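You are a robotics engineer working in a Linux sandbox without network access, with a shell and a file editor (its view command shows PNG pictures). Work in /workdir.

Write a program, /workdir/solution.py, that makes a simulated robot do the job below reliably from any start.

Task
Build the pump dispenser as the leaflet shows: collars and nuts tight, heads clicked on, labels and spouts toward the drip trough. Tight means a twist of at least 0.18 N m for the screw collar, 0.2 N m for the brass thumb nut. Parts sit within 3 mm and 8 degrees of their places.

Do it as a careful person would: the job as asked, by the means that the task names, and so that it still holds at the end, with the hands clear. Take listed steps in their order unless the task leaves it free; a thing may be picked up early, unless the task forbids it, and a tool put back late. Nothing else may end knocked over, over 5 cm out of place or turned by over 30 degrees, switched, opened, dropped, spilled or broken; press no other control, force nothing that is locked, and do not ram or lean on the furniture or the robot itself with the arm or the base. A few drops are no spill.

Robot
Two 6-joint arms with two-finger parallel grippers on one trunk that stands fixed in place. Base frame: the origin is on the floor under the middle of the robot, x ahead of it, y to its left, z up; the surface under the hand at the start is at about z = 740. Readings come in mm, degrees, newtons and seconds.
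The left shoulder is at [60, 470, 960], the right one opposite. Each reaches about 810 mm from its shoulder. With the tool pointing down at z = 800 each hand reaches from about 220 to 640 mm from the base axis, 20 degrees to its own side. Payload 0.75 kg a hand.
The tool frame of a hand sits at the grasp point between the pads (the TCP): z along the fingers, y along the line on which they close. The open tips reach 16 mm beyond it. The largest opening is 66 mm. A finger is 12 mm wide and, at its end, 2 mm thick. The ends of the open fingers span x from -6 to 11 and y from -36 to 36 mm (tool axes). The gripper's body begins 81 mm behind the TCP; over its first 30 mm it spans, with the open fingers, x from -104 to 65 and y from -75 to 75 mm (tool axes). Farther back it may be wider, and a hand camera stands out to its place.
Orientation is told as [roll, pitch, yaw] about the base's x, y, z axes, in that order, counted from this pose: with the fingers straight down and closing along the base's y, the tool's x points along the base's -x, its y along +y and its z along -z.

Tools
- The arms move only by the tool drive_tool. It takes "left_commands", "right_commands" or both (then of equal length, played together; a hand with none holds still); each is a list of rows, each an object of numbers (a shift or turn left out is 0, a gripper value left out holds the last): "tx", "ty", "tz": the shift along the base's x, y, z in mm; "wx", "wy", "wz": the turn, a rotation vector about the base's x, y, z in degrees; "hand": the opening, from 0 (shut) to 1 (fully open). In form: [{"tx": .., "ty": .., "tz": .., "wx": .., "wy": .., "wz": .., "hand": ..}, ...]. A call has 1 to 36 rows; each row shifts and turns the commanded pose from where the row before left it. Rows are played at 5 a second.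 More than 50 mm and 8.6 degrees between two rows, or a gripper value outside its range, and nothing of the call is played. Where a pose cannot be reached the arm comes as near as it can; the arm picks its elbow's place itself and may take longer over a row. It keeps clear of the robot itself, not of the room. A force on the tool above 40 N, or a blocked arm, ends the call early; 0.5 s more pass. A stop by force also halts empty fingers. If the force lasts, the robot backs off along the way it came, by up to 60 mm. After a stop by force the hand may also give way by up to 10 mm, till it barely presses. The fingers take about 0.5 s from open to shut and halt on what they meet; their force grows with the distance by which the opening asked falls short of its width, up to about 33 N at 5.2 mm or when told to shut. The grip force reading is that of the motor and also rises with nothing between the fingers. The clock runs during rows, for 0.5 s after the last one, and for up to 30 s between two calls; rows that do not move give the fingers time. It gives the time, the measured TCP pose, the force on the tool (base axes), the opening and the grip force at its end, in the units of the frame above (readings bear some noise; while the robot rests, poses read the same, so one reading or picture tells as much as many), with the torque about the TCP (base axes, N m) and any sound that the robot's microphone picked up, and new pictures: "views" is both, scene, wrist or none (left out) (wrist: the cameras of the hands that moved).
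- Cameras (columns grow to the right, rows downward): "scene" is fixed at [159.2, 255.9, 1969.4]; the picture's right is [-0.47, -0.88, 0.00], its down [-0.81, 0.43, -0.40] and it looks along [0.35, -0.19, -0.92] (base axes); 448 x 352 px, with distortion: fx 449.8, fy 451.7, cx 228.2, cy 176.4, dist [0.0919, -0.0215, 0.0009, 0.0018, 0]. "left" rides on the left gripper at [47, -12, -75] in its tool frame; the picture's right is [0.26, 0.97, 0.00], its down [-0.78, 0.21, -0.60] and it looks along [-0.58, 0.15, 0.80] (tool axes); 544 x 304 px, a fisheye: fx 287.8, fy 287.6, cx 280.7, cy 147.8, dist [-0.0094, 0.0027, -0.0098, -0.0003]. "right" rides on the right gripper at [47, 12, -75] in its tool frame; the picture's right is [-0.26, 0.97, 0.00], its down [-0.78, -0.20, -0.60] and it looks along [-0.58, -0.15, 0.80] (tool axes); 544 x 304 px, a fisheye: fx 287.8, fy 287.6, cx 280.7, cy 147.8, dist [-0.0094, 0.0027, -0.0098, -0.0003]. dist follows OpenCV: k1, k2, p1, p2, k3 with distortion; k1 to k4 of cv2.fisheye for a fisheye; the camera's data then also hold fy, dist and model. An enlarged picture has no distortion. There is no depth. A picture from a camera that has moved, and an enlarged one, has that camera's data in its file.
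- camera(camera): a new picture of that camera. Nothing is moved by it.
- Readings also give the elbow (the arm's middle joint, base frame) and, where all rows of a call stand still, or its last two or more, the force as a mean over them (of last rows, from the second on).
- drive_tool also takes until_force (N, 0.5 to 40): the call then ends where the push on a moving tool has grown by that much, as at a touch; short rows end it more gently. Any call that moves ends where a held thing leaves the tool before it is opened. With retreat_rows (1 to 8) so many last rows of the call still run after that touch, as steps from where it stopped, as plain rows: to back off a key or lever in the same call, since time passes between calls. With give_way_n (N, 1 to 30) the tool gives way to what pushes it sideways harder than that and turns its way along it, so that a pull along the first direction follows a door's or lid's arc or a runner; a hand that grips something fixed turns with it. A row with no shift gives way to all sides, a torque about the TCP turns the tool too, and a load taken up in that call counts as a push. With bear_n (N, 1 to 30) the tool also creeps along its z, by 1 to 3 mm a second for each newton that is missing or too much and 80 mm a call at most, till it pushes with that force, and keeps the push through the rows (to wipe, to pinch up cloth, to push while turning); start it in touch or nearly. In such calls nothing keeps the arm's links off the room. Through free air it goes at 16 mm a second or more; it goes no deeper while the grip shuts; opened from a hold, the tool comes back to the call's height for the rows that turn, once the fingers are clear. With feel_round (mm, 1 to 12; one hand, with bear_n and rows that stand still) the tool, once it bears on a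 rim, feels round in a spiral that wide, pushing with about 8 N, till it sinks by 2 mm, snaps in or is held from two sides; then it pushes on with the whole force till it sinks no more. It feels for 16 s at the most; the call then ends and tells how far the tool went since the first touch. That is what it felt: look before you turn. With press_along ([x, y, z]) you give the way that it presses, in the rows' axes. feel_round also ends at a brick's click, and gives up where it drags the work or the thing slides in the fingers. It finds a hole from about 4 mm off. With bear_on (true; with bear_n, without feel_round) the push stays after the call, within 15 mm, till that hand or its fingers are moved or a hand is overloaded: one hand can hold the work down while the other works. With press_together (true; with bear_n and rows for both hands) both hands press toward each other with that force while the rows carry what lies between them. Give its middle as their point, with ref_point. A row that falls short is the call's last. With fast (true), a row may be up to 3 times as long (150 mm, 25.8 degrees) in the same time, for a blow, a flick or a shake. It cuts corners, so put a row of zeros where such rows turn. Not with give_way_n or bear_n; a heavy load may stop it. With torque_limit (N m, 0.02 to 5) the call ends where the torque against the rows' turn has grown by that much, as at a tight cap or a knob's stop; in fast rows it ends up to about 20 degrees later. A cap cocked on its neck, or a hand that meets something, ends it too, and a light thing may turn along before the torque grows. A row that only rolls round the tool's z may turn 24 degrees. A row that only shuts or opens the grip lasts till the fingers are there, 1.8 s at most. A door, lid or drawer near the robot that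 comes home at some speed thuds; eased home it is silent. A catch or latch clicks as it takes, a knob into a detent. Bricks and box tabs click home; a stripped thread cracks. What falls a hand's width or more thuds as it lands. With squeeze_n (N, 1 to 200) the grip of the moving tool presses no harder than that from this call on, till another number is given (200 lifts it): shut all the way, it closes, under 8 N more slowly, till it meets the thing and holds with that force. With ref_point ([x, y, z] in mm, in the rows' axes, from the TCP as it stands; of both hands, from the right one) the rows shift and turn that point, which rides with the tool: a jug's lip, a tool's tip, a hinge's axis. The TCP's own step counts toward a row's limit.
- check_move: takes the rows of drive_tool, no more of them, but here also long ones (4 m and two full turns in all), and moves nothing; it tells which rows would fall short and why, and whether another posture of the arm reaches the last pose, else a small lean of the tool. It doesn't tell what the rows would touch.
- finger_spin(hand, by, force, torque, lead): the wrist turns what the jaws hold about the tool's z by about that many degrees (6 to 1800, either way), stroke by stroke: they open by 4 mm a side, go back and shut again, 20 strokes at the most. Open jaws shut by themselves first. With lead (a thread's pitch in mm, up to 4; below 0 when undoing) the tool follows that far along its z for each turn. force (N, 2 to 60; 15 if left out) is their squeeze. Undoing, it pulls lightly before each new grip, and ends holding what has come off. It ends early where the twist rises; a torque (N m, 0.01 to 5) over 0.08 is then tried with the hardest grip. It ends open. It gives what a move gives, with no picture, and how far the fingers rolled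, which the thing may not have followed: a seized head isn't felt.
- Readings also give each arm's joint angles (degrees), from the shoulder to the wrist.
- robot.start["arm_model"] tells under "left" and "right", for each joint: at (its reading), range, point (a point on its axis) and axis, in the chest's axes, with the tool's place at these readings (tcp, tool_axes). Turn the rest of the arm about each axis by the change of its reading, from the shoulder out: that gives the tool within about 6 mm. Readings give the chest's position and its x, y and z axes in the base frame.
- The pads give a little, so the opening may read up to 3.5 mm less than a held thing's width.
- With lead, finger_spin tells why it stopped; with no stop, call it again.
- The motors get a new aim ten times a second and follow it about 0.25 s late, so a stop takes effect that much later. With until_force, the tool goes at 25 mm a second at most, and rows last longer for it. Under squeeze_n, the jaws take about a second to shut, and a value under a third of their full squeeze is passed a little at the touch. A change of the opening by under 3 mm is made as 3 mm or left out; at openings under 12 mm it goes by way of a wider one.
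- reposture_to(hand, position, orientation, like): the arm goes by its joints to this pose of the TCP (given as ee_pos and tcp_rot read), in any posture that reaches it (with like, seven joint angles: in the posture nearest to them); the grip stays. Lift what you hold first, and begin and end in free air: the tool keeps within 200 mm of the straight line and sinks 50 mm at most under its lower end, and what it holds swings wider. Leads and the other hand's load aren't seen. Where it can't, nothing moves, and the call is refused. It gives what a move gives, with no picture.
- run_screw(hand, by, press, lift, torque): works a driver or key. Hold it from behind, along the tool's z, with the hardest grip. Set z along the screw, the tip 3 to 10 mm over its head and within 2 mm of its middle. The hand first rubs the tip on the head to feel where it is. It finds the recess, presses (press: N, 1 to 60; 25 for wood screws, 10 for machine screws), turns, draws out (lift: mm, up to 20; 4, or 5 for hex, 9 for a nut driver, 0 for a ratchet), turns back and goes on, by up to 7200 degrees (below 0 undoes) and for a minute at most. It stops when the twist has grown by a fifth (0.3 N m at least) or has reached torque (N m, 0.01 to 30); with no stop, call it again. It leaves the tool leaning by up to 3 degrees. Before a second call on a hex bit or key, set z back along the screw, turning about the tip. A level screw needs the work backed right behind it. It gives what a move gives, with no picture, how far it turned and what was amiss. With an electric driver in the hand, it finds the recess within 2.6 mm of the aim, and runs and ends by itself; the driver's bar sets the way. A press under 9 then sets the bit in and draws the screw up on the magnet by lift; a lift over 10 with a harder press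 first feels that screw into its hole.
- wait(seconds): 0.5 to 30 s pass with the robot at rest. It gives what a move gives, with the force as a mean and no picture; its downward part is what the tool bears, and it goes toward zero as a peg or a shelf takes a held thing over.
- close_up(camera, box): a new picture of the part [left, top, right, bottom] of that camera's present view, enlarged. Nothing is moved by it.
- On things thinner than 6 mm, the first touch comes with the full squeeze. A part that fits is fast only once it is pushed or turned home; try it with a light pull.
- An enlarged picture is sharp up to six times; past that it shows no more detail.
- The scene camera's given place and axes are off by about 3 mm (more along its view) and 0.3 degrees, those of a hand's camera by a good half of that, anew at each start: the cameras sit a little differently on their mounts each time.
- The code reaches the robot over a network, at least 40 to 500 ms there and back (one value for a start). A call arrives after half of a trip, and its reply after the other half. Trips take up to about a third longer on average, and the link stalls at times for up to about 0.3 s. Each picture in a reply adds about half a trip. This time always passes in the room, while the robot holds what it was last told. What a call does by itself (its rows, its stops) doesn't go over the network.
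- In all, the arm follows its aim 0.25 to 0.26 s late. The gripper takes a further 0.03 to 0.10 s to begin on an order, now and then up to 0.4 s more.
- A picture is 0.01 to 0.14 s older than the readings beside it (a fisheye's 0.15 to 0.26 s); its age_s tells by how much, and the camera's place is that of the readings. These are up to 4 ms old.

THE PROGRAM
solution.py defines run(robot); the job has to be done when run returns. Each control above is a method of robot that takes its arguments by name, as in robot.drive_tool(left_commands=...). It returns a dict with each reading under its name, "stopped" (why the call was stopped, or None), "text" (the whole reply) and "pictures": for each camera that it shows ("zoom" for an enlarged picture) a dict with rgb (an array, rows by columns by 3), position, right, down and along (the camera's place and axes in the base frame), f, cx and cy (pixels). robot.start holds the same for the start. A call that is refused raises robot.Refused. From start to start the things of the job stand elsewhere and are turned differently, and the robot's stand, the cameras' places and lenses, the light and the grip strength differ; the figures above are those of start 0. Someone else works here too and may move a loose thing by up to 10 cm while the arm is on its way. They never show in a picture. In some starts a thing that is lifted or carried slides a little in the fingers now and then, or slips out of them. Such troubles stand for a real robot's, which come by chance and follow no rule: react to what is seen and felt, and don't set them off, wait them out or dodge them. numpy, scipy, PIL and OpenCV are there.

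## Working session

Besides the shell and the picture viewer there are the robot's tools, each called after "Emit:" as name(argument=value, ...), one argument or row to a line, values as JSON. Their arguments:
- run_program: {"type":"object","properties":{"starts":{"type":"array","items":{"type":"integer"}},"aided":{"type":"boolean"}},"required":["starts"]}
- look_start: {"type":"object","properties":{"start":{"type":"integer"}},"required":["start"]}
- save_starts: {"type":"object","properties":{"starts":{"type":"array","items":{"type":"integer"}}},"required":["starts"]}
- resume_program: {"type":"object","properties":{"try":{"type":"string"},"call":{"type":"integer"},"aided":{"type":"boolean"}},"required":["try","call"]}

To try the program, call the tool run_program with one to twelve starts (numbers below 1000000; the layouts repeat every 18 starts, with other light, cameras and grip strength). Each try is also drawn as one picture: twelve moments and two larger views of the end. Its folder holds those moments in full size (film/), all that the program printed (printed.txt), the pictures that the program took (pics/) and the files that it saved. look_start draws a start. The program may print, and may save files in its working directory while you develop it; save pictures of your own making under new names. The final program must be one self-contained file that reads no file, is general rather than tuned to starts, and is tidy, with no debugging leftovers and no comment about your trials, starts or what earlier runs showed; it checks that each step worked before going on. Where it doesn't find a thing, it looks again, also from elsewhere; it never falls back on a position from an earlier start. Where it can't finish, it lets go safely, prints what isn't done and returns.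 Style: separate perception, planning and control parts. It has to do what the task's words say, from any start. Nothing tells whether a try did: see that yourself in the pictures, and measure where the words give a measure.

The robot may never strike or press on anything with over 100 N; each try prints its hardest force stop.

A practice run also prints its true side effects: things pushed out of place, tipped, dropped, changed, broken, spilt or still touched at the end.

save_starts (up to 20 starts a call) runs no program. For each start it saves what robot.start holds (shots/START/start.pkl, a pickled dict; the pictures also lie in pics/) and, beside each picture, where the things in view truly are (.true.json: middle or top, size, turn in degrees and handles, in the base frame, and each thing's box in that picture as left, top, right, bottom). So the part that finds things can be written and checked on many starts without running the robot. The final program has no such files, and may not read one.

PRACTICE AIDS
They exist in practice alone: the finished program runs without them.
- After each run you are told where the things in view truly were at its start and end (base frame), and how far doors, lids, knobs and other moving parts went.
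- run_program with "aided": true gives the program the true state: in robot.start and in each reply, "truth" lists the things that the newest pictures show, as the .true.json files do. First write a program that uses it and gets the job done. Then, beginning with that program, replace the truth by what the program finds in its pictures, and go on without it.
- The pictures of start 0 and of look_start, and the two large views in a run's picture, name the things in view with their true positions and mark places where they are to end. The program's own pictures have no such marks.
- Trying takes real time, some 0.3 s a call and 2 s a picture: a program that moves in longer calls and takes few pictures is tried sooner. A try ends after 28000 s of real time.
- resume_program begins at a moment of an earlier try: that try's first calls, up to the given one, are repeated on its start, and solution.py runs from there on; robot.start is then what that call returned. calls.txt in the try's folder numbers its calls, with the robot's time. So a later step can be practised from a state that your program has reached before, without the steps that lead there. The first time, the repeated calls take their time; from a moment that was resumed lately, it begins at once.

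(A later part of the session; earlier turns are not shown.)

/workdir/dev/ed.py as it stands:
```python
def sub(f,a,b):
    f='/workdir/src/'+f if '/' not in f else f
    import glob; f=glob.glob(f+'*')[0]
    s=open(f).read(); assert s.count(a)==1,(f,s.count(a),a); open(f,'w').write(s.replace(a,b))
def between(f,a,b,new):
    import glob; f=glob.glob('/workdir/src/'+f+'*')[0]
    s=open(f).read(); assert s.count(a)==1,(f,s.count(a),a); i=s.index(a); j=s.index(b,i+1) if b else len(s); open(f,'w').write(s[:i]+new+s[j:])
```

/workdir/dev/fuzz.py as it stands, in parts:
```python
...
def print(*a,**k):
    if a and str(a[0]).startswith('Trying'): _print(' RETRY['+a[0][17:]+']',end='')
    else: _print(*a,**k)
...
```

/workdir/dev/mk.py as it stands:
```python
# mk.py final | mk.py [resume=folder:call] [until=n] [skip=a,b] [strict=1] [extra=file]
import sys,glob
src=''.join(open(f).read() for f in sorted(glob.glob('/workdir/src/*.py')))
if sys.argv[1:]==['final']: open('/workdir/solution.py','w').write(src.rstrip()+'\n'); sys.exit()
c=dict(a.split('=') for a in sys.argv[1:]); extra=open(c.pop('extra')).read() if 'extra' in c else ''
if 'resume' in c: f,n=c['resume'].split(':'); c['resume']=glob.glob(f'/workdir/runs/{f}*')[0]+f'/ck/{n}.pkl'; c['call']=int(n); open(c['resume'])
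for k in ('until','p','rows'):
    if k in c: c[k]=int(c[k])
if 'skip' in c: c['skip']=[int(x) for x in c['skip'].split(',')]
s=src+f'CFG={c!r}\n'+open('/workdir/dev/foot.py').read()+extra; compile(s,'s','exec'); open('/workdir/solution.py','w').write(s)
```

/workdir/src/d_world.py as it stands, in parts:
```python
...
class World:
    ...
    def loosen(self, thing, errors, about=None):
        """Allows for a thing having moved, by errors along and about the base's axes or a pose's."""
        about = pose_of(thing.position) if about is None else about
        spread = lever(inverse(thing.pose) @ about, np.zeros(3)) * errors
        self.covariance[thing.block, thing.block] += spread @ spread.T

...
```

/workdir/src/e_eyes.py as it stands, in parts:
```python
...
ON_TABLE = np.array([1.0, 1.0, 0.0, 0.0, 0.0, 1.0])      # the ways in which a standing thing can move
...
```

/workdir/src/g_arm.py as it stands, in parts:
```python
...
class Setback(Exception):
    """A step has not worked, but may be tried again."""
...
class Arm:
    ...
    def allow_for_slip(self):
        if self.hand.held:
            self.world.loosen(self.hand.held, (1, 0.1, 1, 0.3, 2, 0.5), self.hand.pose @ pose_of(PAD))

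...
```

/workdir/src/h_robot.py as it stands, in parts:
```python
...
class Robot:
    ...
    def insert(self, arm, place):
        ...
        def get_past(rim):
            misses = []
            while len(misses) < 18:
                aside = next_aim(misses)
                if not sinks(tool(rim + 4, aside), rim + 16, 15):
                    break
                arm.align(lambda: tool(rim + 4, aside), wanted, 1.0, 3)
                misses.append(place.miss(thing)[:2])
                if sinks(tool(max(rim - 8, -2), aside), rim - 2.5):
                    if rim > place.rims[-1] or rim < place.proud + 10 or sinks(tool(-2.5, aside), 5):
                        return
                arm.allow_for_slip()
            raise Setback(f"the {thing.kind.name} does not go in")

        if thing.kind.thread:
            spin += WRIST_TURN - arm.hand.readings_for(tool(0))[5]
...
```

```bash
cd /workdir; awk '$1>=960 && $1<=1122' runs/050_start112/log.txt | grep "miss\|SETB\|PICK\|INSERT\|FINISH" | awk '{$2=""; print}' | cut -c1-48 | tr -s ' ' | paste -sd'|' | sed 's/ miss//g' | cut -c1-2600; echo; awk '$1>=878 && $1<=902' runs/050_start125/log.txt | grep "miss\|SETB\|PICK\|INSERT\|FINISH\|snap\|touch" | cut -c1-100
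```

```text
960 [ 2.1 -1.2 10. -0.4 -0.6 0. ]|961 [-0.5 0. 14.4 0.1 -0. 0.1]|962 [-0.6 -0. 14.5 0.1 -0.1 0. ]|963 [ 1. -1.1 10. -0.2 -0.5 0. ]|964 [ 1.4 -2.1 16.2 -0. -0.2 0.2]|969 [ 1.7 -1. 15.9 0.1 -0.2 0.1]|970 [ 2.6 -2.3 10.3 -0.5 -0.6 0.1]|971 [ 0.7 -1.6 15.2 -0.3 -0.2 0.2]|972 [ 0.7 -1.6 15.2 -0.4 -0.3 0.2]|973 [ 1.8 -3.2 10.3 -0.5 -0.6 0.1]|974 [-0.4 0.3 14.2 0.1 0.1 0.1]|975 [-0.2 0.6 14.4 0.1 0.2 0.1]|976 [ 2.4 -1.3 10.4 -0.5 -0.7 0.1]|977 [-0.8 -1.5 13.9 -0.1 -0.1 0. ]|978 [-0.6 -1.5 13.9 -0.2 -0.1 0. ]|979 [ 0.8 -3.3 10.2 -0.6 -0.5 0. ]|980 [ 1.8 -1.2 16. -0.3 -0.1 -0.1]|985 [ 2.3 -0.3 14.5 -0.1 -0.1 -0.1]|986 [ 3.7 -0.9 10.4 -0.6 -0.9 -0.1]|987 [ 1.1 0.3 14.2 -0.1 -0.1 -0.1]|988 [ 1.2 0.3 14.3 -0.1 -0.1 -0.1]|989 [ 3.1 -1.1 10.4 -0.5 -0.7 -0.1]|990 [-1.7 1.1 14.4 0.1 0.1 -0.1]|991 [-1.8 1.3 14.6 0.2 0.1 -0.1]|992 [ 0.1 -0.1 10.4 -0.2 -0.6 -0.1]|993 [ 0.2 0.4 15.7 -0.1 -0.2 -0. ]|996 [ 0. 1. 16.3 0.1 -0.1 -0. ]|997 [ 2.4 -0.2 10.5 -0.4 -0.7 0.2]|998 [-0.2 -0.3 15.8 -0.1 -0.1 0.1]|1003 [-0.7 -0.4 16. -0.1 -0.1 0.1]|1004 [ 0.9 -1.6 10.3 -0.5 -0.7 0.2]|1005 [ 0.7 -0.1 14.4 -0.1 -0.3 0.1]|1010 [ 1.4 1.5 13.8 -0.2 -0.1 -0. ]|1011 [ 3.4 -0. 10.4 -0.6 -0.6 -0. ]|1012 [-2.2 -1.1 15.8 -0.1 -0.2 -0.1]|1013 [-1.9 -1. 15.9 -0.2 -0.2 -0. ]|1014 [ 0.4 -2.6 10.5 -0.6 -0.8 -0.1]|1015 [ 0.9 -1.7 14.5 -0.2 -0.4 -0.1]|1016 [ 0.9 -1.5 14.2 -0.3 -0.4 -0. ]|1017 [ 2.1 -2.2 10.3 -0.6 -0.7 -0.1]|1018 [ 0.3 2. 13.8 0. -0.1 -0. ]|1019 [ 0.5 2. 14.1 0. -0.2 -0.1]|1020 [ 2. 0.5 10.6 -0.5 -0.9 -0.1]|1021 [-0.4 0.7 14. -0. -0.2 -0.1]|1026 [-1.9 0.5 13.8 0.1 0. -0.1]|1027 [-0.4 -0.7 10.2 -0.3 -0.6 -0.1]|1028 [-0.4 1.8 14.4 0. -0.1 -0.1]|1029 [-0.3 1.8 14.4 0. -0.1 -0.1]|1030 [ 0.9 0.7 10.6 -0.5 -0.7 -0.1]|1031 [ 0.1 -1.5 15.2 -0.2 -0.1 -0.1]|1032 [ 0.3 -1.4 15.3 -0.3 -0.1 -0.1]|1033 [ 1.9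 -1.9 10.3 -0.5 -0.5 -0.1]|1033 SETBACK the pump head does not go in|1039 [-124.4 -170.8 -145.3 -0.3 -0.8 33.3]|1039 [46.7 54. -0.3 0.1 -1.9 0.6]|1039 [-117.8 71.1 -145.3 -0.3 -0.6 -0.2]|1039 PICK left head [326. -21. 740.] cost 1.1 t|1048 INSERT head ck|1051 [-0.3 1.1 14. -0.2 -0.2 -0.1]|1056 [-0.6 0.8 13.9 -0.1 -0.1 -0.1]|1057 [ 0.9 -0.3 10.6 -0.5 -0.7 -0.1]|1058 [-0.6 1.1 13.2 0. -0.2 -0.1]|1061 [ 0.1 0.8 14.8 0.1 -0. -0.1]|1062 [ 1.6 0. 10.5 -0.3 -0.7 -0.1]|1063 [-0.2 0.3 14.4 0.2 -0. -0.2]|1064 [-0.2 0.5 14.4 0.2 -0.1 -0.2]|1065 [ 1.2 -0.5 10.6 -0.2 -0.6 -0.1]|1066 [-0.7 0.1 13. 0.1 -0.1 -0.1]|1071 [-0.6 -0.2 14.4 -0. -0. -0.1]|1072 [ 0.7 -1.1 10.4 -0.4 -0.5 -0.3]|1073 [ 0. 0.2 14.1 0.1 -0.1 0.2]|1074 [ 0.1 -0. 14.2 0.1 -0.1 0.1]|1075 [ 1.7 -1.3 10.6 -0.3 -0.6 0.1]|1076 [ 0.8 -1.1 14.4 0.2 0.2 -0.

 878  1726   move l 8 touch err [ 0.9 -0.5  3.7 -0.4 -0.3  0.2] [2.8, -3.2, 8.2] tw -0.01
 878  1726   miss [ 1.  -0.7  6.7 -0.4 -0.3  0.2] 
 878  1726 FINISH head ck [ 0.2 -0.2  6.7]
 879  1727   move l 2 touch err [-1.3  0.6 -1.7  0.1  0.2 -0. ] [-3.9, 1.9, 9.8] tw 0.05
 880  1728   move l 1 touch err [-0.4  0.4 -0.2  0.   0.   0. ] [3.2, -3.5, 16.2] tw 0.04
 881  1730   move l 2 touch err [-0.6  0.3 -1.7  0.1  0.1 -0. ] [4.7, -5.1, 20.9] tw 0.03
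 882  1731   > drive_tool  heard: snap
 882  1731   move l 13 touch err [ -1.2   0.6 -12.9   0.7   0.8  -0. ] [4.9, -5.5, 20.3] tw -0.05
 883  1733   move l 1 touch err [-0.5  0.3 -0.9  0.1  0.2 -0. ] [-3.4, 2.7, -0.9] tw 0.07
 886  1737   miss [-0.3  0.5 -0.3  1.3  0.1  5.9] 
 889  1743   miss [ 0.5  0.5 -0.5  1.  -0.2  6.4] 
 889  1743 SETBACK the pump head does not sit right
 889  1743   miss [ 11.  131.6   0.5   0.6  -0.2   0.1] 
 889  1743   miss [ 6.1 65.9  0.3 -1.  -2.5 -0.6] 
 889  1743   miss [ 0.5  0.5 -0.5  1.  -0.2  6.4] 
 889  1743   miss [ 0.5  0.5 -0.5  1.  -0.2  6.4] 
 889  1743   miss [ 0.5  0.5 -0.5  1.  -0.2  6.4] 
 897  1758   miss [0.2 0.5 0.2 1.1 0.1 6.6] 
 898  1760   move l 0 touch err [-0.3 -0.   0.1 -0.2 -0.2 -0.2] [2.8, -2.0, -1.6] tw 0.18
 898  1760 FINISH head ck [0.2 0.5 0.2]
 901  1763   miss [ 0.2 -0.   0.4  1.5  0.3 -0.3] 
 901  1763   miss [ 0.2 -0.   0.4  1.5  0.3 -0.3] 
```

```bash
cd /workdir; awk '$1>=1105 && $1<=1122' runs/050_start112/log.txt | cut -c1-150; awk '$1>=990 && $1<=992' runs/050_start112/log.txt | cut -c1-150; rm -f view/a.png; python - <<'E'
import cv2,numpy as np
P='/workdir/runs/050_start112/ov/'
import glob
fs=[P+'991.jpg',P+'1074.jpg',sorted(glob.glob(P+'111?.jpg'))[-1]]
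cv2.imwrite('/workdir/view/a.png',np.hstack([cv2.resize(cv2.imread(f)[0:300,380:700],None,fx=1.7,fy=1.7) for f in fs])); print(fs)
E
```

```text
1105  1880   move l 3 touch err [ 2.3 -0.7  7.8 -0.4 -0.7 -0.1] [3.6, -2.8, 12.8] tw 0.00
1105  1880   miss [ 0.5 -0.4 10.9 -0.4 -0.7 -0.1] 
1106  1882   move l 4 touch err [-0.3  0.2 -0.7 -0.   0.   0.2] [-7.2, 5.8, -1.0] tw -0.00
1106  1882   miss [-0.6  2.2 14.3 -0.   0.   0.2] 
1107  1882   look 0.3s  head 0.91 d0.0/0.2 stand 0.73 d0.4/0.1 tube 0.26 d0.4/0.1 | bod79 con62 bar80 lea95 tub47 tub62 nut73 col31 hea90
1107  1882   miss [-0.6  2.2 13.9  0.1  0.   0.1] 
1108  1884   move l 4 touch err [ 1.  -0.6  7.5 -0.5 -0.5  0.2] [2.6, -3.0, 12.3] tw -0.03
1108  1884   miss [ 0.9  1.2 10.6 -0.5 -0.5  0.2] 
1109  1886   move l 5 touch err [-1.2  0.7 -1.7  0.2  0.1  0.2] [-6.4, 6.3, -2.2] tw -0.07
1109  1886   miss [-3.5  0.2 13.3  0.1  0.1  0.2] 
1110  1886   look 0.4s  head 0.90 d0.0/0.2 stand 0.71 d0.5/0.0 tube 0.25 d0.5/0.1 | bod76 con56 bar83 lea95 tub45 tub67 nut75 col41 hea90
1111  1888   move l 2 err [-0.2 -0.9 -1.2 -0.  -0.1  0.1]  
1112  1888   look 0.2s  head 0.91 d0.0/0.1 stand 0.75 d0.5/0.1 tube 0.11 d0.4/0.0 | bod76 con58 bar81 lea95 tub51 tub59 nut77 hea92
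1112  1888   miss [-2.6 -1.2 13.9  0.1 -0.1  0.1] 
1113  1890   move l 4 touch err [ 0.9 -1.8  7.4 -0.5 -0.7 -0.1] [0.2, -2.1, 12.0] tw 0.10
1113  1890   miss [-1.2 -2.5 10.6 -0.5 -0.7 -0.1] 
1114  1892   move l 6 touch err [-0.3  0.3 -0.3 -0.  -0.1 -0. ] [-7.8, 5.8, -1.0] tw 0.07
1114  1892   miss [ 1.7  1.  14.7 -0.  -0.2 -0. ] 
1115  1892   look 0.2s  head 0.91 d0.1/0.1 stand 0.73 d0.3/0.1 tube 0.17 d0.3/0.1 | bod80 bar80 lea96 tub51 tub63 nut74 hea89
1115  1892   miss [ 2.   1.1 14.6  0.1 -0.2 -0.1] 
1116  1894   move l 8 touch err [ 1.  -0.3  4.  -0.1 -0.4  0. ] [0.7, -1.1, 6.5] tw -0.03
1116  1894   miss [ 3.1  0.4  7.1 -0.1 -0.4  0. ] 
1116  1894 FINISH head ck [0.6 0.1 7.2]
1117  1896   move l 2 touch err [-0.8  1.2 -1.5  0.2  0.1 -0. ] [0.9, -0.6, 9.4] tw 0.02
1118  1897   > drive_tool  heard: snap
1118  1897   move l 4 touch err [-0.3  0.6 -4.2  0.3  0.1 -0.1] [1.6, -3.0, 14.1] tw -0.03
1119  1898   move l 0 touch err [-0.  -0.4 -0.2 -0.  -0.  -0.1] [0.6, 0.3, 0.6] tw 0.00
1120  1899   opening 32 31.6 0.1
1121  1901   move l 35 err [-0.3 -0.5 -1.2  0.   0.  -0.1]  
1122  1901   look 1.1s  head 0.88 d6.5/0.3 stand 0.76 d0.6/0.1 | bod75 bar65 lea97 tub57 tub59 nut79 nut69 hea88
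1122  1901   miss [ 1.1  1.1  1.  -0.1 -0.2 -0.1] 
1122  1901   miss [ 1.1  1.1  1.  -0.1 -0.2 -0.1] 
1122  1901 DONE head [ 1.1  1.1  1.  -0.1 -0.2 -0.1]
1122  1901 STEP 17 ck
1122  1901   miss [42.4 48.5  0.5 -0.1 -0.2 -0.1] 
1122  1901   miss [ 86.1 101.3  -0.7   0.   -1.8   0.4] 
1122  1901   miss [ -77.7  119.1 -145.7   -0.3   -0.5   -0. ] 
1122  1901 PICK left head [333. 221. 740.] cost 1.4 tilt 0
 990  1726   move l 6 touch err [-0.2  0.5 -0.5  0.1  0.1 -0.1] [0.6, 0.1, -3.5] tw -0.08
 990  1726   miss [-1.7  1.1 14.4  0.1  0.1 -0.1] 
 991  1726   look 0.3s  head 0.87 d0.0/0.1 stand 0.80 d0.2/0.0 tube -1.00 d0.2/0.1 | rac61 sha73 bod79 con62 bar81 lea91 tub62 tub64 nut80 nut79 hea90
 991  1726   miss [-1.8  1.3 14.6  0.2  0.1 -0.1] 
 992  1729   move l 5 touch err [ 1.4 -0.5  7.3 -0.2 -0.6 -0.2] [1.6, -1.0, 11.2] tw -0.03
 992  1729   miss [ 0.1 -0.1 10.4 -0.2 -0.6 -0.1] 
['/workdir/runs/050_start112/ov/991.jpg', '/workdir/runs/050_start112/ov/1074.jpg', '/workdir/runs/050_start112/ov/1115.jpg']
```

View /workdir/view/a.png

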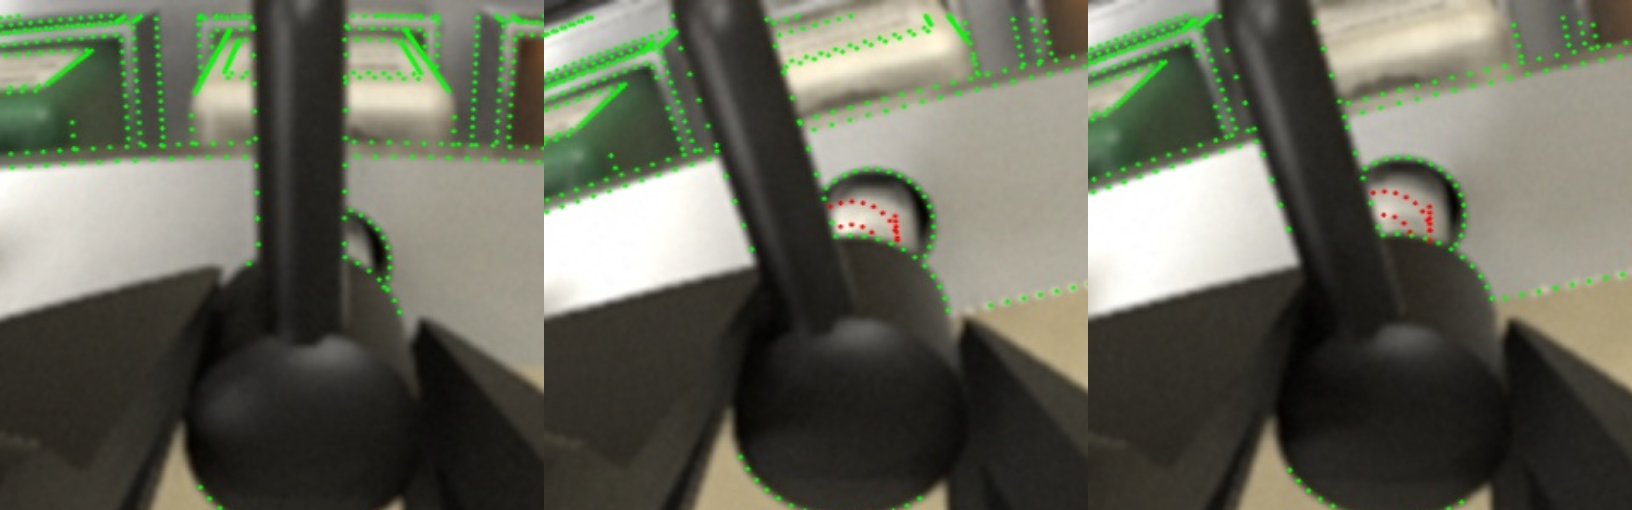

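```bash
cd /workdir/dev && python - <<'E'
from ed import *
sub('h','''                arm.allow_for_slip()
            raise Setback(f"the {thing.kind.name} does not go in")
''','''                arm.allow_for_slip()
            world.loosen(place.host, 1.5 * ON_TABLE)
            raise Setback(f"the {thing.kind.name} does not go in")
''')
E
cd ..; awk 'length>120' src/*.py; rm -rf keep/src_v14; cp -r src keep/src_v14; python dev/mk.py; df -h /workdir | tail -1
```

```text
/dev/vda        252G   33G   49G  40% /
```

Emit:
run_program(
  starts=[124,126,127,128,129,130,131,132,133,135,136,138],
)

```text
start 124: the program ran to its end; ended at 1711 s after 938 calls; force stops 0; side effects: none; picture: runs/051_start124/film.png
truly, at the start (base frame, mm): dispenser stand middle [534.0, 94.0, 812.0], turned -93.0 degrees; drip trough middle [395.0, 141.0, 749.0], turned -87.0 degrees; shampoo flask middle [334.0, 169.0, 793.0], turned -79.0 degrees; dip tube middle [644.0, 432.0, 821.0], turned -97.0 degrees; conditioner flask middle [524.0, 310.0, 793.0], turned -106.0 degrees; dip tube middle [637.0, 372.0, 821.0], turned -97.0 degrees; body wash flask middle [459.0, 456.0, 793.0], turned -49.0 degrees; dip tube middle [630.0, 313.0, 821.0], turned -97.0 degrees; locking bar middle [629.0, -240.0, 762.0], turned -96.0 degrees; screw collar middle [343.0, -78.0, 748.0], turned -56.0 degrees; pump head middle [412.0, -7.0, 751.0], turned -66.0 degrees; screw collar middle [434.0, -119.0, 748.0], turned -66.0 degrees; pump head middle [510.0, -107.0, 751.0], turned -68.0 degrees; screw collar middle [544.0, -280.0, 748.0], turned -125.0 degrees; pump head middle [435.0, -229.0, 751.0], turned -87.0 degrees; brass thumb nut middle [340.0, -262.0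, 747.0], turned -110.0 degrees
truly, at the end (base frame, mm): dispenser stand middle [408.0, 176.0, 812.0], turned -92.0 degrees; drip trough middle [374.0, 178.0, 759.0], turned -92.0 degrees; shampoo flask middle [431.0, 242.0, 803.0], turned -93.0 degrees; dip tube middle [428.0, 176.0, 829.0], turned 163.0 degrees; conditioner flask middle [428.0, 176.0, 803.0], turned -92.0 degrees; dip tube middle [431.0, 242.0, 829.0], turned 115.0 degrees; body wash flask middle [426.0, 109.0, 803.0], turned -94.0 degrees; dip tube middle [426.0, 109.0, 829.0], turned 82.0 degrees; locking bar middle [429.0, 175.0, 866.0], turned -92.0 degrees; screw collar middle [426.0, 109.0, 853.0], turned -153.0 degrees; pump head middle [413.0, 243.0, 898.0], turned -93.0 degrees; screw collar middle [428.0, 176.0, 853.0], turned 60.0 degrees; pump head middle [408.0, 109.0, 898.0], turned -92.0 degrees; screw collar middle [431.0, 242.0, 853.0], turned -5.0 degrees; pump head middle [410.0, 177.0, 898.0], turned -92.0 degrees; brass thumb nut middle [433.0, 287.0, 878.0], turned 98.0 degrees
The dispenser is built.

start 126: the program ran to its end; ended at 1284 s after 789 calls; force stops 0; side effects: none; picture: runs/051_start126/film.png
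truly, at the start (base frame, mm): dispenser stand middle [573.0, 53.0, 812.0], turned -85.0 degrees; drip trough middle [405.0, 40.0, 749.0], turned -104.0 degrees; shampoo flask middle [511.0, 243.0, 793.0], turned -111.0 degrees; dip tube middle [670.0, 391.0, 821.0], turned -85.0 degrees; conditioner flask middle [437.0, 247.0, 793.0], turned -67.0 degrees; dip tube middle [674.0, 331.0, 821.0], turned -85.0 degrees; body wash flask middle [589.0, 296.0, 793.0], turned -93.0 degrees; dip tube middle [679.0, 271.0, 821.0], turned -85.0 degrees; locking bar middle [641.0, -311.0, 762.0], turned -94.0 degrees; screw collar middle [396.0, -146.0, 748.0], turned -64.0 degrees; pump head middle [541.0, -118.0, 751.0], turned -113.0 degrees; screw collar middle [433.0, -206.0, 748.0], turned -99.0 degrees; pump head middle [510.0, -194.0, 751.0], turned -115.0 degrees; screw collar middle [327.0, -158.0, 748.0], turned -59.0 degrees; pump head middle [423.0, -276.0, 751.0], turned -108.0 degrees; brass thumb nut middle [358.0, -360.0, 747.0], turned -124.0 degrees
truly, at the end (base frame, mm): 
Trying again, as the thumb nut slipped out of the fingers.
Trying again, as the thumb nut is not where it was.
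Trying again, as the thumb nut is not where it was.
Trying again, as the thumb nut is not where it was.
Trying again, as the thumb nut is not where it was.
Trying again, as the thumb nut is not where it was.
Trying again, as the thumb nut is not where it was.
Trying again, as the thumb nut is not where it was.
Trying again, as the thumb nut is not where it was.
Trying again, as the thumb nut is not where it was.
Trying again, as the thumb nut is not where it was.
Trying again, as the thumb nut is not where it was.
Trying again, as the thumb nut is not where it was.
Trying again, as the thumb nut is not where it was.
Trying again, as the thumb nut is not where it was.
Trying again, as the thumb nut is not where it was.
Trying again, as the thumb nut is not where it was.
Trying again, as the thumb nut is not where it was.
Trying again, as the thumb nut is not where it was.
FAILED Setback('the thumb nut is not where it was')
Not done: thumb nut, thumb nut, pump head, pump head, pump head.

start 127: the program ran to its end; ended at 1671 s after 999 calls; force stops 0; side effects: none; picture: runs/051_start127/film.png
truly, at the start (base frame, mm): dispenser stand middle [597.0, 42.0, 812.0], turned -108.0 degrees; drip trough middle [402.0, -23.0, 749.0], turned -66.0 degrees; shampoo flask middle [337.0, 184.0, 793.0], turned -103.0 degrees; dip tube middle [559.0, 375.0, 821.0], turned -54.0 degrees; conditioner flask middle [360.0, 314.0, 793.0], turned -118.0 degrees; dip tube middle [594.0, 326.0, 821.0], turned -54.0 degrees; body wash flask middle [452.0, 335.0, 793.0], turned -56.0 degrees; dip tube middle [629.0, 278.0, 821.0], turned -54.0 degrees; locking bar middle [604.0, -308.0, 762.0], turned -80.0 degrees; screw collar middle [306.0, -71.0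, 748.0], turned -103.0 degrees; pump head middle [508.0, -144.0, 751.0], turned -104.0 degrees; screw collar middle [343.0, -187.0, 748.0], turned -125.0 degrees; pump head middle [512.0, -195.0, 751.0], turned -95.0 degrees; screw collar middle [440.0, -210.0, 748.0], turned -118.0 degrees; pump head middle [477.0, -285.0, 751.0], turned -87.0 degrees; brass thumb nut middle [449.0, -402.0, 747.0], turned -91.0 degrees
truly, at the end (base frame, mm): dispenser stand middle [412.0, 189.0, 812.0], turned -91.0 degrees; drip trough middle [378.0, 191.0, 759.0], turned -91.0 degrees; shampoo flask middle [434.0, 255.0, 803.0], turned -93.0 degrees; dip tube middle [434.0, 255.0, 829.0], turned -46.0 degrees; conditioner flask middle [433.0, 188.0, 803.0], turned -91.0 degrees; dip tube middle [432.0, 188.0, 829.0], turned -90.0 degrees; body wash flask middle [431.0, 123.0, 803.0], turned -93.0 degrees; dip tube middle [431.0, 123.0, 829.0], turned -69.0 degrees; locking bar middle [433.0, 188.0, 866.0], turned -91.0 degrees; screw collar middle [431.0, 123.0, 853.0], turned -84.0 degrees; pump head middle [416.0, 255.0, 896.0], turned -91.0 degrees; screw collar middle [433.0, 188.0, 853.0], turned 113.0 degrees; pump head middle [413.0, 123.0, 898.0], turned -92.0 degrees; screw collar middle [434.0, 255.0, 853.0], turned -68.0 degrees; pump head middle [413.0, 187.0, 896.0], turned -90.0 degrees; brass thumb nut middle [435.0, 301.0, 878.0], turned 141.0 degrees
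Trying again, as the pump head does not sit right.
The dispenser is built.

start 128: the program ran to its end; ended at 1707 s after 998 calls; force stops 0; side effects: none; picture: runs/051_start128/film.png
truly, at the start (base frame, mm): dispenser stand middle [519.0, 119.0, 812.0], turned -85.0 degrees; drip trough middle [387.0, 90.0, 749.0], turned -62.0 degrees; shampoo flask middle [548.0, 372.0, 793.0], turned -76.0 degrees; dip tube middle [646.0, 431.0, 821.0], turned -89.0 degrees; conditioner flask middle [333.0, 358.0, 793.0], turned -67.0 degrees; dip tube middle [647.0, 371.0, 821.0], turned -89.0 degrees; body wash flask middle [386.0, 490.0, 793.0], turned -52.0 degrees; dip tube middle [648.0, 311.0, 821.0], turned -89.0 degrees; locking bar middle [637.0, -196.0, 762.0], turned -76.0 degrees; screw collar middle [400.0, -96.0, 748.0], turned -71.0 degrees; pump head middle [482.0, -94.0, 751.0], turned -93.0 degrees; screw collar middle [413.0, -165.0, 748.0], turned -80.0 degrees; pump head middle [481.0, -164.0, 751.0], turned -87.0 degrees; screw collar middle [487.0, -212.0, 748.0], turned -85.0 degrees; pump head middle [551.0, -210.0, 751.0], turned -80.0 degrees; brass thumb nut middle [419.0, -253.0, 747.0], turned -47.0 degrees
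truly, at the end (base frame, mm): dispenser stand middle [421.0, 243.0, 812.0], turned -77.0 degrees; drip trough middle [388.0, 236.0, 759.0], turned -77.0 degrees; shampoo flask middle [427.0, 312.0, 803.0], turned -77.0 degrees; dip tube middle [427.0, 311.0, 829.0], turned -37.0 degrees; conditioner flask middle [441.0, 248.0, 803.0], turned -78.0 degrees; dip tube middle [441.0, 247.0, 829.0], turned 11.0 degrees; body wash flask middle [456.0, 183.0, 803.0], turned -78.0 degrees; dip tube middle [456.0, 183.0, 829.0], turned -148.0 degrees; locking bar middle [441.0, 248.0, 866.0], turned -77.0 degrees; screw collar middle [456.0, 183.0, 853.0], turned -174.0 degrees; pump head middle [438.0, 178.0, 898.0], turned -77.0 degrees; screw collar middle [427.0, 312.0, 853.0], turned 161.0 degrees; pump head middle [423.0, 243.0, 897.0], turned -77.0 degrees; screw collar middle [441.0, 248.0, 853.0], turned -37.0 degrees; pump head middle [409.0, 307.0, 897.0], turned -78.0 degrees; brass thumb nut middle [417.0, 357.0, 878.0], turned -162.0 degrees
The dispenser is built.

start 129: the program ran to its end; ended at 1876 s after 1072 calls; force stops 0; side effects: none; picture: runs/051_start129/film.png
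truly, at the start (base frame, mm): dispenser stand middle [586.0, 109.0, 812.0], turned -91.0 degrees; drip trough middle [419.0, 79.0, 749.0], turned -120.0 degrees; shampoo flask middle [476.0, 312.0, 793.0], turned -67.0 degrees; dip tube middle [660.0, 425.0, 821.0], turned -84.0 degrees; conditioner flask middle [383.0, 288.0, 793.0], turned -114.0 degrees; dip tube middle [666.0, 365.0, 821.0], turned -84.0 degrees; body wash flask middle [519.0, 458.0, 793.0], turned -75.0 degrees; dip tube middle [672.0, 305.0, 821.0], turned -84.0 degrees; locking bar middle [599.0, -230.0, 762.0], turned -96.0 degrees; screw collar middle [427.0, -58.0, 748.0], turned -101.0 degrees; pump head middle [557.0, -68.0, 751.0], turned -95.0 degrees; screw collar middle [375.0, -65.0, 748.0], turned -100.0 degrees; pump head middle [473.0, -137.0, 751.0], turned -134.0 degrees; screw collar middle [388.0, -184.0, 748.0], turned -125.0 degrees; pump head middle [455.0, -212.0, 751.0], turned -78.0 degrees; brass thumb nut middle [533.0, -282.0, 747.0], turned -128.0 degrees
truly, at the end (base frame, mm): dispenser stand middle [426.0, 196.0, 812.0], turned -85.0 degrees; drip trough middle [392.0, 194.0, 759.0], turned -85.0 degrees; shampoo flask middle [440.0, 264.0, 803.0], turned -86.0 degrees; dip tube middle [441.0, 264.0, 829.0], turned -173.0 degrees; conditioner flask middle [447.0, 198.0, 803.0], turned -86.0 degrees; body wash flask middle [453.0, 132.0, 803.0], turned -85.0 degrees; dip tube middle [453.0, 132.0, 829.0], turned -168.0 degrees; locking bar middle [447.0, 199.0, 866.0], turned -85.0 degrees; screw collar middle [453.0, 132.0, 853.0], turned 109.0 degrees; pump head middle [422.0, 263.0, 897.0], turned -86.0 degrees; screw collar middle [447.0, 198.0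, 853.0], turned 29.0 degrees; pump head middle [429.0, 196.0, 897.0], turned -85.0 degrees; screw collar middle [440.0, 264.0, 853.0], turned -40.0 degrees; pump head middle [435.0, 130.0, 898.0], turned -84.0 degrees; brass thumb nut middle [436.0, 310.0, 878.0], turned 151.0 degrees; brass thumb nut middle [457.0, 87.0, 878.0], turned 130.0 degrees
Trying again, as the thumb nut slipped out of the fingers.
Trying again, as the left arm stopped: out of reach.
Trying again, as the left arm stopped: out of reach.
The dispenser is built.

start 130: the program ran to its end; ended at 1767 s after 1020 calls; force stops 0; side effects: none; picture: runs/051_start130/film.png
truly, at the start (base frame, mm): dispenser stand middle [580.0, 42.0, 812.0], turned -122.0 degrees; drip trough middle [393.0, 44.0, 749.0], turned -84.0 degrees; shampoo flask middle [374.0, 190.0, 793.0], turned -101.0 degrees; dip tube middle [596.0, 430.0, 821.0], turned -103.0 degrees; conditioner flask middle [564.0, 234.0, 793.0], turned -72.0 degrees; dip tube middle [582.0, 372.0, 821.0], turned -103.0 degrees; body wash flask middle [336.0, 383.0, 793.0], turned -79.0 degrees; dip tube middle [568.0, 313.0, 821.0], turned -103.0 degrees; locking bar middle [602.0, -252.0, 762.0], turned -82.0 degrees; screw collar middle [376.0, -132.0, 748.0], turned -83.0 degrees; pump head middle [519.0, -137.0, 751.0], turned -95.0 degrees; screw collar middle [445.0, -146.0, 748.0], turned -71.0 degrees; pump head middle [473.0, -209.0, 751.0], turned -104.0 degrees; screw collar middle [329.0, -241.0, 748.0], turned -73.0 degrees; pump head middle [513.0, -309.0, 751.0], turned -106.0 degrees; brass thumb nut middle [450.0, -362.0, 747.0], turned -94.0 degrees
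truly, at the end (base frame, mm): dispenser stand middle [422.0, 167.0, 812.0], turned -129.0 degrees; drip trough middle [396.0, 188.0, 759.0], turned -129.0 degrees; shampoo flask middle [479.0, 205.0, 803.0], turned -129.0 degrees; dip tube middle [397.0, 102.0, 829.0], turned -157.0 degrees; conditioner flask middle [439.0, 154.0, 803.0], turned -130.0 degrees; body wash flask middle [397.0, 103.0, 803.0], turned -130.0 degrees; dip tube middle [480.0, 206.0, 829.0], turned -125.0 degrees; locking bar middle [440.0, 154.0, 866.0], turned 51.0 degrees; screw collar middle [397.0, 103.0, 853.0], turned -133.0 degrees; pump head middle [383.0, 114.0, 897.0], turned -129.0 degrees; screw collar middle [479.0, 205.0, 853.0], turned -163.0 degrees; pump head middle [466.0, 217.0, 897.0], turned -129.0 degrees; screw collar middle [439.0, 154.0, 853.0], turned 40.0 degrees; pump head middle [424.0, 165.0, 897.0], turned -128.0 degrees; brass thumb nut middle [508.0, 242.0, 878.0], turned -24.0 degrees; brass thumb nut middle [369.0, 67.0, 878.0], turned 32.0 degrees
Trying again, as the drip trough is not where it was.
Trying again, as the body wash flask slipped out of the fingers.
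The dispenser is built.

start 131: the program ran to its end; ended at 1869 s after 938 calls; force stops 1, the hardest at 40 N; side effects: none; picture: runs/051_start131/film.png
truly, at the start (base frame, mm): dispenser stand middle [520.0, 39.0, 812.0], turned -94.0 degrees; drip trough middle [404.0, 86.0, 749.0], turned -93.0 degrees; shampoo flask middle [478.0, 260.0, 793.0], turned -94.0 degrees; dip tube middle [646.0, 275.0, 821.0], turned -90.0 degrees; conditioner flask middle [339.0, 258.0, 793.0], turned -97.0 degrees; dip tube middle [646.0, 215.0, 821.0], turned -90.0 degrees; body wash flask middle [348.0, 332.0, 793.0], turned -83.0 degrees; dip tube middle [647.0, 155.0, 821.0], turned -90.0 degrees; locking bar middle [608.0, -257.0, 762.0], turned -82.0 degrees; screw collar middle [345.0, -108.0, 748.0], turned -69.0 degrees; pump head middle [635.0, -62.0, 751.0], turned -99.0 degrees; screw collar middle [383.0, -191.0, 748.0], turned -83.0 degrees; pump head middle [523.0, -166.0, 751.0], turned -58.0 degrees; screw collar middle [437.0, -199.0, 748.0], turned -89.0 degrees; pump head middle [513.0, -322.0, 751.0], turned -103.0 degrees; brass thumb nut middle [324.0, -294.0, 747.0], turned -79.0 degrees
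truly, at the end (base frame, mm): dispenser stand middle [471.0, 267.0, 812.0], turned -78.0 degrees; drip trough middle [437.0, 261.0, 759.0], turned -78.0 degrees; shampoo flask middle [477.0, 337.0, 803.0], turned -78.0 degrees; dip tube middle [477.0, 336.0, 829.0], turned 57.0 degrees; conditioner flask middle [491.0, 272.0, 803.0], turned -79.0 degrees; dip tube middle [491.0, 272.0, 829.0], turned 46.0 degrees; body wash flask middle [505.0, 207.0, 803.0], turned -78.0 degrees; dip tube middle [505.0, 207.0, 829.0], turned 14.0 degrees; locking bar middle [491.0, 273.0, 866.0], turned -77.0 degrees; screw collar middle [477.0, 337.0, 853.0], turned -130.0 degrees; pump head middle [459.0, 332.0, 899.0], turned -77.0 degrees; screw collar middle [491.0, 272.0, 853.0], turned -55.0 degrees; pump head middle [487.0, 203.0, 898.0], turned -77.0 degrees; screw collar middle [505.0, 207.0, 853.0], turned -91.0 degrees; pump head middle [474.0, 268.0, 898.0], turned -78.0 degrees; brass thumb nut middle [515.0, 163.0, 878.0], turned 89.0 degrees
Trying again, as the left arm stopped: stopped in row 1 (left hand): the force on the tool passed its limit at 40 N (the readings are from after the stop); the commanded pose is now the measured one.
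Trying again, as the thumb nut has turned in the fingers.
The dispenser is built.

start 132: the program ran to its end; ended at 2215 s after 1021 calls; force stops 0; side effects: none; picture: runs/051_start132/film.png
truly, at the start (base frame, mm): dispenser stand middle [575.0, 65.0, 812.0], turned -82.0 degrees; drip trough middle [431.0, 36.0, 749.0], turned -104.0 degrees; shampoo flask middle [429.0, 203.0, 793.0], turned -81.0 degrees; dip tube middle [567.0, 392.0, 821.0], turned -73.0 degrees; conditioner flask middle [469.0, 299.0, 793.0], turned -62.0 degrees; dip tube middle [584.0, 335.0, 821.0], turned -73.0 degrees; body wash flask middle [459.0, 393.0, 793.0], turned -127.0 degrees; dip tube middle [602.0, 277.0, 821.0], turned -73.0 degrees; locking bar middle [617.0, -271.0, 762.0], turned -87.0 degrees; screw collar middle [390.0, -129.0, 748.0], turned -72.0 degrees; pump head middle [570.0, -110.0, 751.0], turned -102.0 degrees; screw collar middle [458.0, -164.0, 748.0], turned -66.0 degrees; pump head middle [525.0, -218.0, 751.0], turned -87.0 degrees; screw collar middle [356.0, -204.0, 748.0], turned -108.0 degrees; pump head middle [455.0, -280.0, 751.0], turned -85.0 degrees; brass thumb nut middle [421.0, -345.0, 747.0], turned -82.0 degrees
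truly, at the end (base frame, mm): dispenser stand middle [336.0, 139.0, 812.0], turned -80.0 degrees; drip trough middle [302.0, 132.0, 759.0], turned -80.0 degrees; shampoo flask middle [345.0, 207.0, 803.0], turned -81.0 degrees; dip tube middle [346.0, 208.0, 829.0], turned -113.0 degrees; conditioner flask middle [356.0, 142.0, 803.0], turned -82.0 degrees; dip tube middle [356.0, 143.0, 829.0], turned -130.0 degrees; body wash flask middle [368.0, 78.0, 803.0], turned -82.0 degrees; dip tube middle [368.0, 77.0, 829.0], turned 175.0 degrees; locking bar middle [357.0, 141.0, 866.0], turned 100.0 degrees; screw collar middle [368.0, 78.0, 853.0], turned 111.0 degrees; pump head middle [349.0, 75.0, 897.0], turned -82.0 degrees; screw collar middle [356.0, 142.0, 853.0], turned 57.0 degrees; pump head middle [338.0, 140.0, 897.0], turned -82.0 degrees; screw collar middle [345.0, 207.0, 853.0], turned -64.0 degrees; pump head middle [328.0, 205.0, 897.0], turned -81.0 degrees; brass thumb nut middle [338.0, 253.0, 878.0], turned 89.0 degrees
The dispenser is built.

start 133: the program ran to its end; ended at 1871 s after 1056 calls; force stops 0; side effects: none; picture: runs/051_start133/film.png
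truly, at the start (base frame, mm): dispenser stand middle [605.0, -96.0, 812.0], turned -104.0 degrees; drip trough middle [431.0, -25.0, 749.0], turned -80.0 degrees; shampoo flask middle [428.0, 123.0, 793.0], turned -94.0 degrees; dip tube middle [647.0, 240.0, 821.0], turned -95.0 degrees; conditioner flask middle [523.0, 93.0, 793.0], turned -78.0 degrees; dip tube middle [642.0, 180.0, 821.0], turned -95.0 degrees; body wash flask middle [432.0, 302.0, 793.0], turned -74.0 degrees; dip tube middle [638.0, 121.0, 821.0], turned -95.0 degrees; locking bar middle [629.0, -406.0, 762.0], turned -89.0 degrees; screw collar middle [392.0, -246.0, 748.0], turned -60.0 degrees; pump head middle [491.0, -267.0, 751.0], turned -72.0 degrees; screw collar middle [345.0, -309.0, 748.0], turned -84.0 degrees; pump head middle [509.0, -331.0, 751.0], turned -64.0 degrees; screw collar middle [429.0, -336.0, 748.0], turned -80.0 degrees; pump head middle [484.0, -406.0, 751.0], turned -79.0 degrees; brass thumb nut middle [329.0, -380.0, 747.0], turned -84.0 degrees
truly, at the end (base frame, mm): dispenser stand middle [403.0, 187.0, 812.0], turned -90.0 degrees; drip trough middle [369.0, 187.0, 759.0], turned -90.0 degrees; shampoo flask middle [423.0, 253.0, 803.0], turned -90.0 degrees; dip tube middle [423.0, 253.0, 829.0], turned -172.0 degrees; conditioner flask middle [424.0, 187.0, 803.0], turned -90.0 degrees; body wash flask middle [424.0, 121.0, 803.0], turned -91.0 degrees; dip tube middle [425.0, 120.0, 829.0], turned -8.0 degrees; locking bar middle [424.0, 187.0, 866.0], turned -90.0 degrees; screw collar middle [424.0, 187.0, 853.0], turned 171.0 degrees; pump head middle [406.0, 187.0, 898.0], turned -90.0 degrees; screw collar middle [424.0, 121.0, 853.0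], turned 167.0 degrees; pump head middle [406.0, 120.0, 897.0], turned -90.0 degrees; screw collar middle [423.0, 253.0, 853.0], turned -7.0 degrees; pump head middle [405.0, 253.0, 898.0], turned -90.0 degrees; brass thumb nut middle [424.0, 299.0, 878.0], turned 175.0 degrees; brass thumb nut middle [425.0, 75.0, 878.0], turned 170.0 degrees
Trying again, as the pump head is not where it was.
The dispenser is built.

start 135: the program ran to its end; ended at 1823 s after 969 calls; force stops 0; side effects: none; picture: runs/051_start135/film.png
truly, at the start (base frame, mm): dispenser stand middle [582.0, 130.0, 812.0], turned -67.0 degrees; drip trough middle [382.0, 137.0, 749.0], turned -73.0 degrees; shampoo flask middle [349.0, 281.0, 793.0], turned -77.0 degrees; dip tube middle [657.0, 476.0, 821.0], turned -118.0 degrees; conditioner flask middle [443.0, 349.0, 793.0], turned -111.0 degrees; dip tube middle [629.0, 423.0, 821.0], turned -118.0 degrees; body wash flask middle [332.0, 439.0, 793.0], turned -79.0 degrees; dip tube middle [600.0, 370.0, 821.0], turned -118.0 degrees; locking bar middle [630.0, -169.0, 762.0], turned -97.0 degrees; screw collar middle [362.0, -54.0, 748.0], turned -98.0 degrees; pump head middle [437.0, -49.0, 751.0], turned -62.0 degrees; screw collar middle [447.0, -113.0, 748.0], turned -117.0 degrees; pump head middle [540.0, -144.0, 751.0], turned -68.0 degrees; screw collar middle [423.0, -179.0, 748.0], turned -59.0 degrees; pump head middle [488.0, -241.0, 751.0], turned -124.0 degrees; brass thumb nut middle [578.0, -329.0, 747.0], turned -74.0 degrees
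truly, at the end (base frame, mm): dispenser stand middle [436.0, 271.0, 812.0], turned -62.0 degrees; drip trough middle [406.0, 256.0, 759.0], turned -62.0 degrees; shampoo flask middle [424.0, 340.0, 803.0], turned -62.0 degrees; dip tube middle [485.0, 223.0, 829.0], turned -26.0 degrees; conditioner flask middle [455.0, 281.0, 803.0], turned -62.0 degrees; dip tube middle [455.0, 280.0, 829.0], turned 101.0 degrees; body wash flask middle [486.0, 223.0, 803.0], turned -64.0 degrees; dip tube middle [425.0, 339.0, 829.0], turned -124.0 degrees; locking bar middle [455.0, 281.0, 866.0], turned -62.0 degrees; screw collar middle [424.0, 340.0, 853.0], turned -106.0 degrees; pump head middle [469.0, 214.0, 897.0], turned -63.0 degrees; screw collar middle [486.0, 223.0, 853.0], turned -142.0 degrees; pump head middle [408.0, 331.0, 898.0], turned -64.0 degrees; screw collar middle [455.0, 281.0, 853.0], turned 52.0 degrees; pump head middle [439.0, 272.0, 897.0], turned -62.0 degrees; brass thumb nut middle [402.0, 380.0, 878.0], turned 145.0 degrees
The dispenser is built.

start 136: the program ran to its end; ended at 1779 s after 1059 calls; force stops 0; side effects: none; picture: runs/051_start136/film.png
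truly, at the start (base frame, mm): dispenser stand middle [596.0, 97.0, 812.0], turned -105.0 degrees; drip trough middle [413.0, 89.0, 749.0], turned -82.0 degrees; shampoo flask middle [333.0, 155.0, 793.0], turned -57.0 degrees; dip tube middle [569.0, 437.0, 821.0], turned -70.0 degrees; conditioner flask middle [348.0, 287.0, 793.0], turned -89.0 degrees; dip tube middle [589.0, 381.0, 821.0], turned -70.0 degrees; body wash flask middle [452.0, 372.0, 793.0], turned -101.0 degrees; dip tube middle [609.0, 324.0, 821.0], turned -70.0 degrees; locking bar middle [683.0, -215.0, 762.0], turned -79.0 degrees; screw collar middle [389.0, -48.0, 748.0], turned -110.0 degrees; pump head middle [463.0, -69.0, 751.0], turned -76.0 degrees; screw collar middle [426.0, -161.0, 748.0], turned -114.0 degrees; pump head middle [569.0, -98.0, 751.0], turned -105.0 degrees; screw collar middle [493.0, -273.0, 748.0], turned -84.0 degrees; pump head middle [579.0, -184.0, 751.0], turned -48.0 degrees; brass thumb nut middle [437.0, -313.0, 747.0], turned -57.0 degrees
truly, at the end (base frame, mm): dispenser stand middle [410.0, 178.0, 812.0], turned -122.0 degrees; drip trough middle [382.0, 197.0, 759.0], turned -122.0 degrees; shampoo flask middle [463.0, 223.0, 803.0], turned -122.0 degrees; dip tube middle [463.0, 223.0, 829.0], turned 68.0 degrees; conditioner flask middle [428.0, 167.0, 803.0], turned -122.0 degrees; dip tube middle [428.0, 167.0, 829.0], turned 24.0 degrees; body wash flask middle [393.0, 111.0, 803.0], turned -122.0 degrees; dip tube middle [393.0, 111.0, 829.0], turned -155.0 degrees; locking bar middle [428.0, 168.0, 866.0], turned -122.0 degrees; screw collar middle [463.0, 223.0, 853.0], turned -125.0 degrees; pump head middle [377.0, 120.0, 898.0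], turned -119.0 degrees; screw collar middle [428.0, 167.0, 853.0], turned -135.0 degrees; pump head middle [412.0, 177.0, 897.0], turned -120.0 degrees; screw collar middle [393.0, 111.0, 853.0], turned -9.0 degrees; pump head middle [447.0, 233.0, 898.0], turned -120.0 degrees; brass thumb nut middle [369.0, 72.0, 878.0], turned 31.0 degrees
Trying again, as the drip trough is not where it was.
The dispenser is built.

start 138: the program ran to its end; ended at 1707 s after 926 calls; force stops 0; side effects: none; picture: runs/051_start138/film.png
truly, at the start (base frame, mm): dispenser stand middle [588.0, 26.0, 812.0], turned -67.0 degrees; drip trough middle [432.0, 11.0, 749.0], turned -101.0 degrees; shampoo flask middle [383.0, 222.0, 793.0], turned -64.0 degrees; dip tube middle [660.0, 373.0, 821.0], turned -120.0 degrees; conditioner flask middle [515.0, 229.0, 793.0], turned -116.0 degrees; dip tube middle [630.0, 321.0, 821.0], turned -120.0 degrees; body wash flask middle [490.0, 296.0, 793.0], turned -94.0 degrees; dip tube middle [600.0, 269.0, 821.0], turned -120.0 degrees; locking bar middle [695.0, -278.0, 762.0], turned -103.0 degrees; screw collar middle [387.0, -130.0, 748.0], turned -86.0 degrees; pump head middle [531.0, -148.0, 751.0], turned -109.0 degrees; screw collar middle [300.0, -76.0, 748.0], turned -113.0 degrees; pump head middle [451.0, -192.0, 751.0], turned -62.0 degrees; screw collar middle [355.0, -189.0, 748.0], turned -124.0 degrees; pump head middle [555.0, -308.0, 751.0], turned -85.0 degrees; brass thumb nut middle [396.0, -359.0, 747.0], turned -127.0 degrees
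truly, at the end (base frame, mm): dispenser stand middle [412.0, 220.0, 812.0], turned -64.0 degrees; drip trough middle [381.0, 206.0, 759.0], turned -64.0 degrees; shampoo flask middle [402.0, 289.0, 803.0], turned -65.0 degrees; dip tube middle [460.0, 170.0, 829.0], turned 163.0 degrees; conditioner flask middle [431.0, 230.0, 803.0], turned -65.0 degrees; dip tube middle [431.0, 229.0, 829.0], turned 174.0 degrees; body wash flask middle [460.0, 170.0, 803.0], turned -65.0 degrees; dip tube middle [402.0, 289.0, 829.0], turned 51.0 degrees; locking bar middle [431.0, 230.0, 866.0], turned -64.0 degrees; screw collar middle [431.0, 230.0, 853.0], turned -126.0 degrees; pump head middle [386.0, 281.0, 898.0], turned -64.0 degrees; screw collar middle [460.0, 170.0, 853.0], turned 140.0 degrees; pump head middle [415.0, 221.0, 897.0], turned -63.0 degrees; screw collar middle [402.0, 289.0, 853.0], turned -112.0 degrees; pump head middle [444.0, 162.0, 898.0], turned -64.0 degrees; brass thumb nut middle [381.0, 330.0, 878.0], turned 104.0 degrees
The dispenser is built.
```

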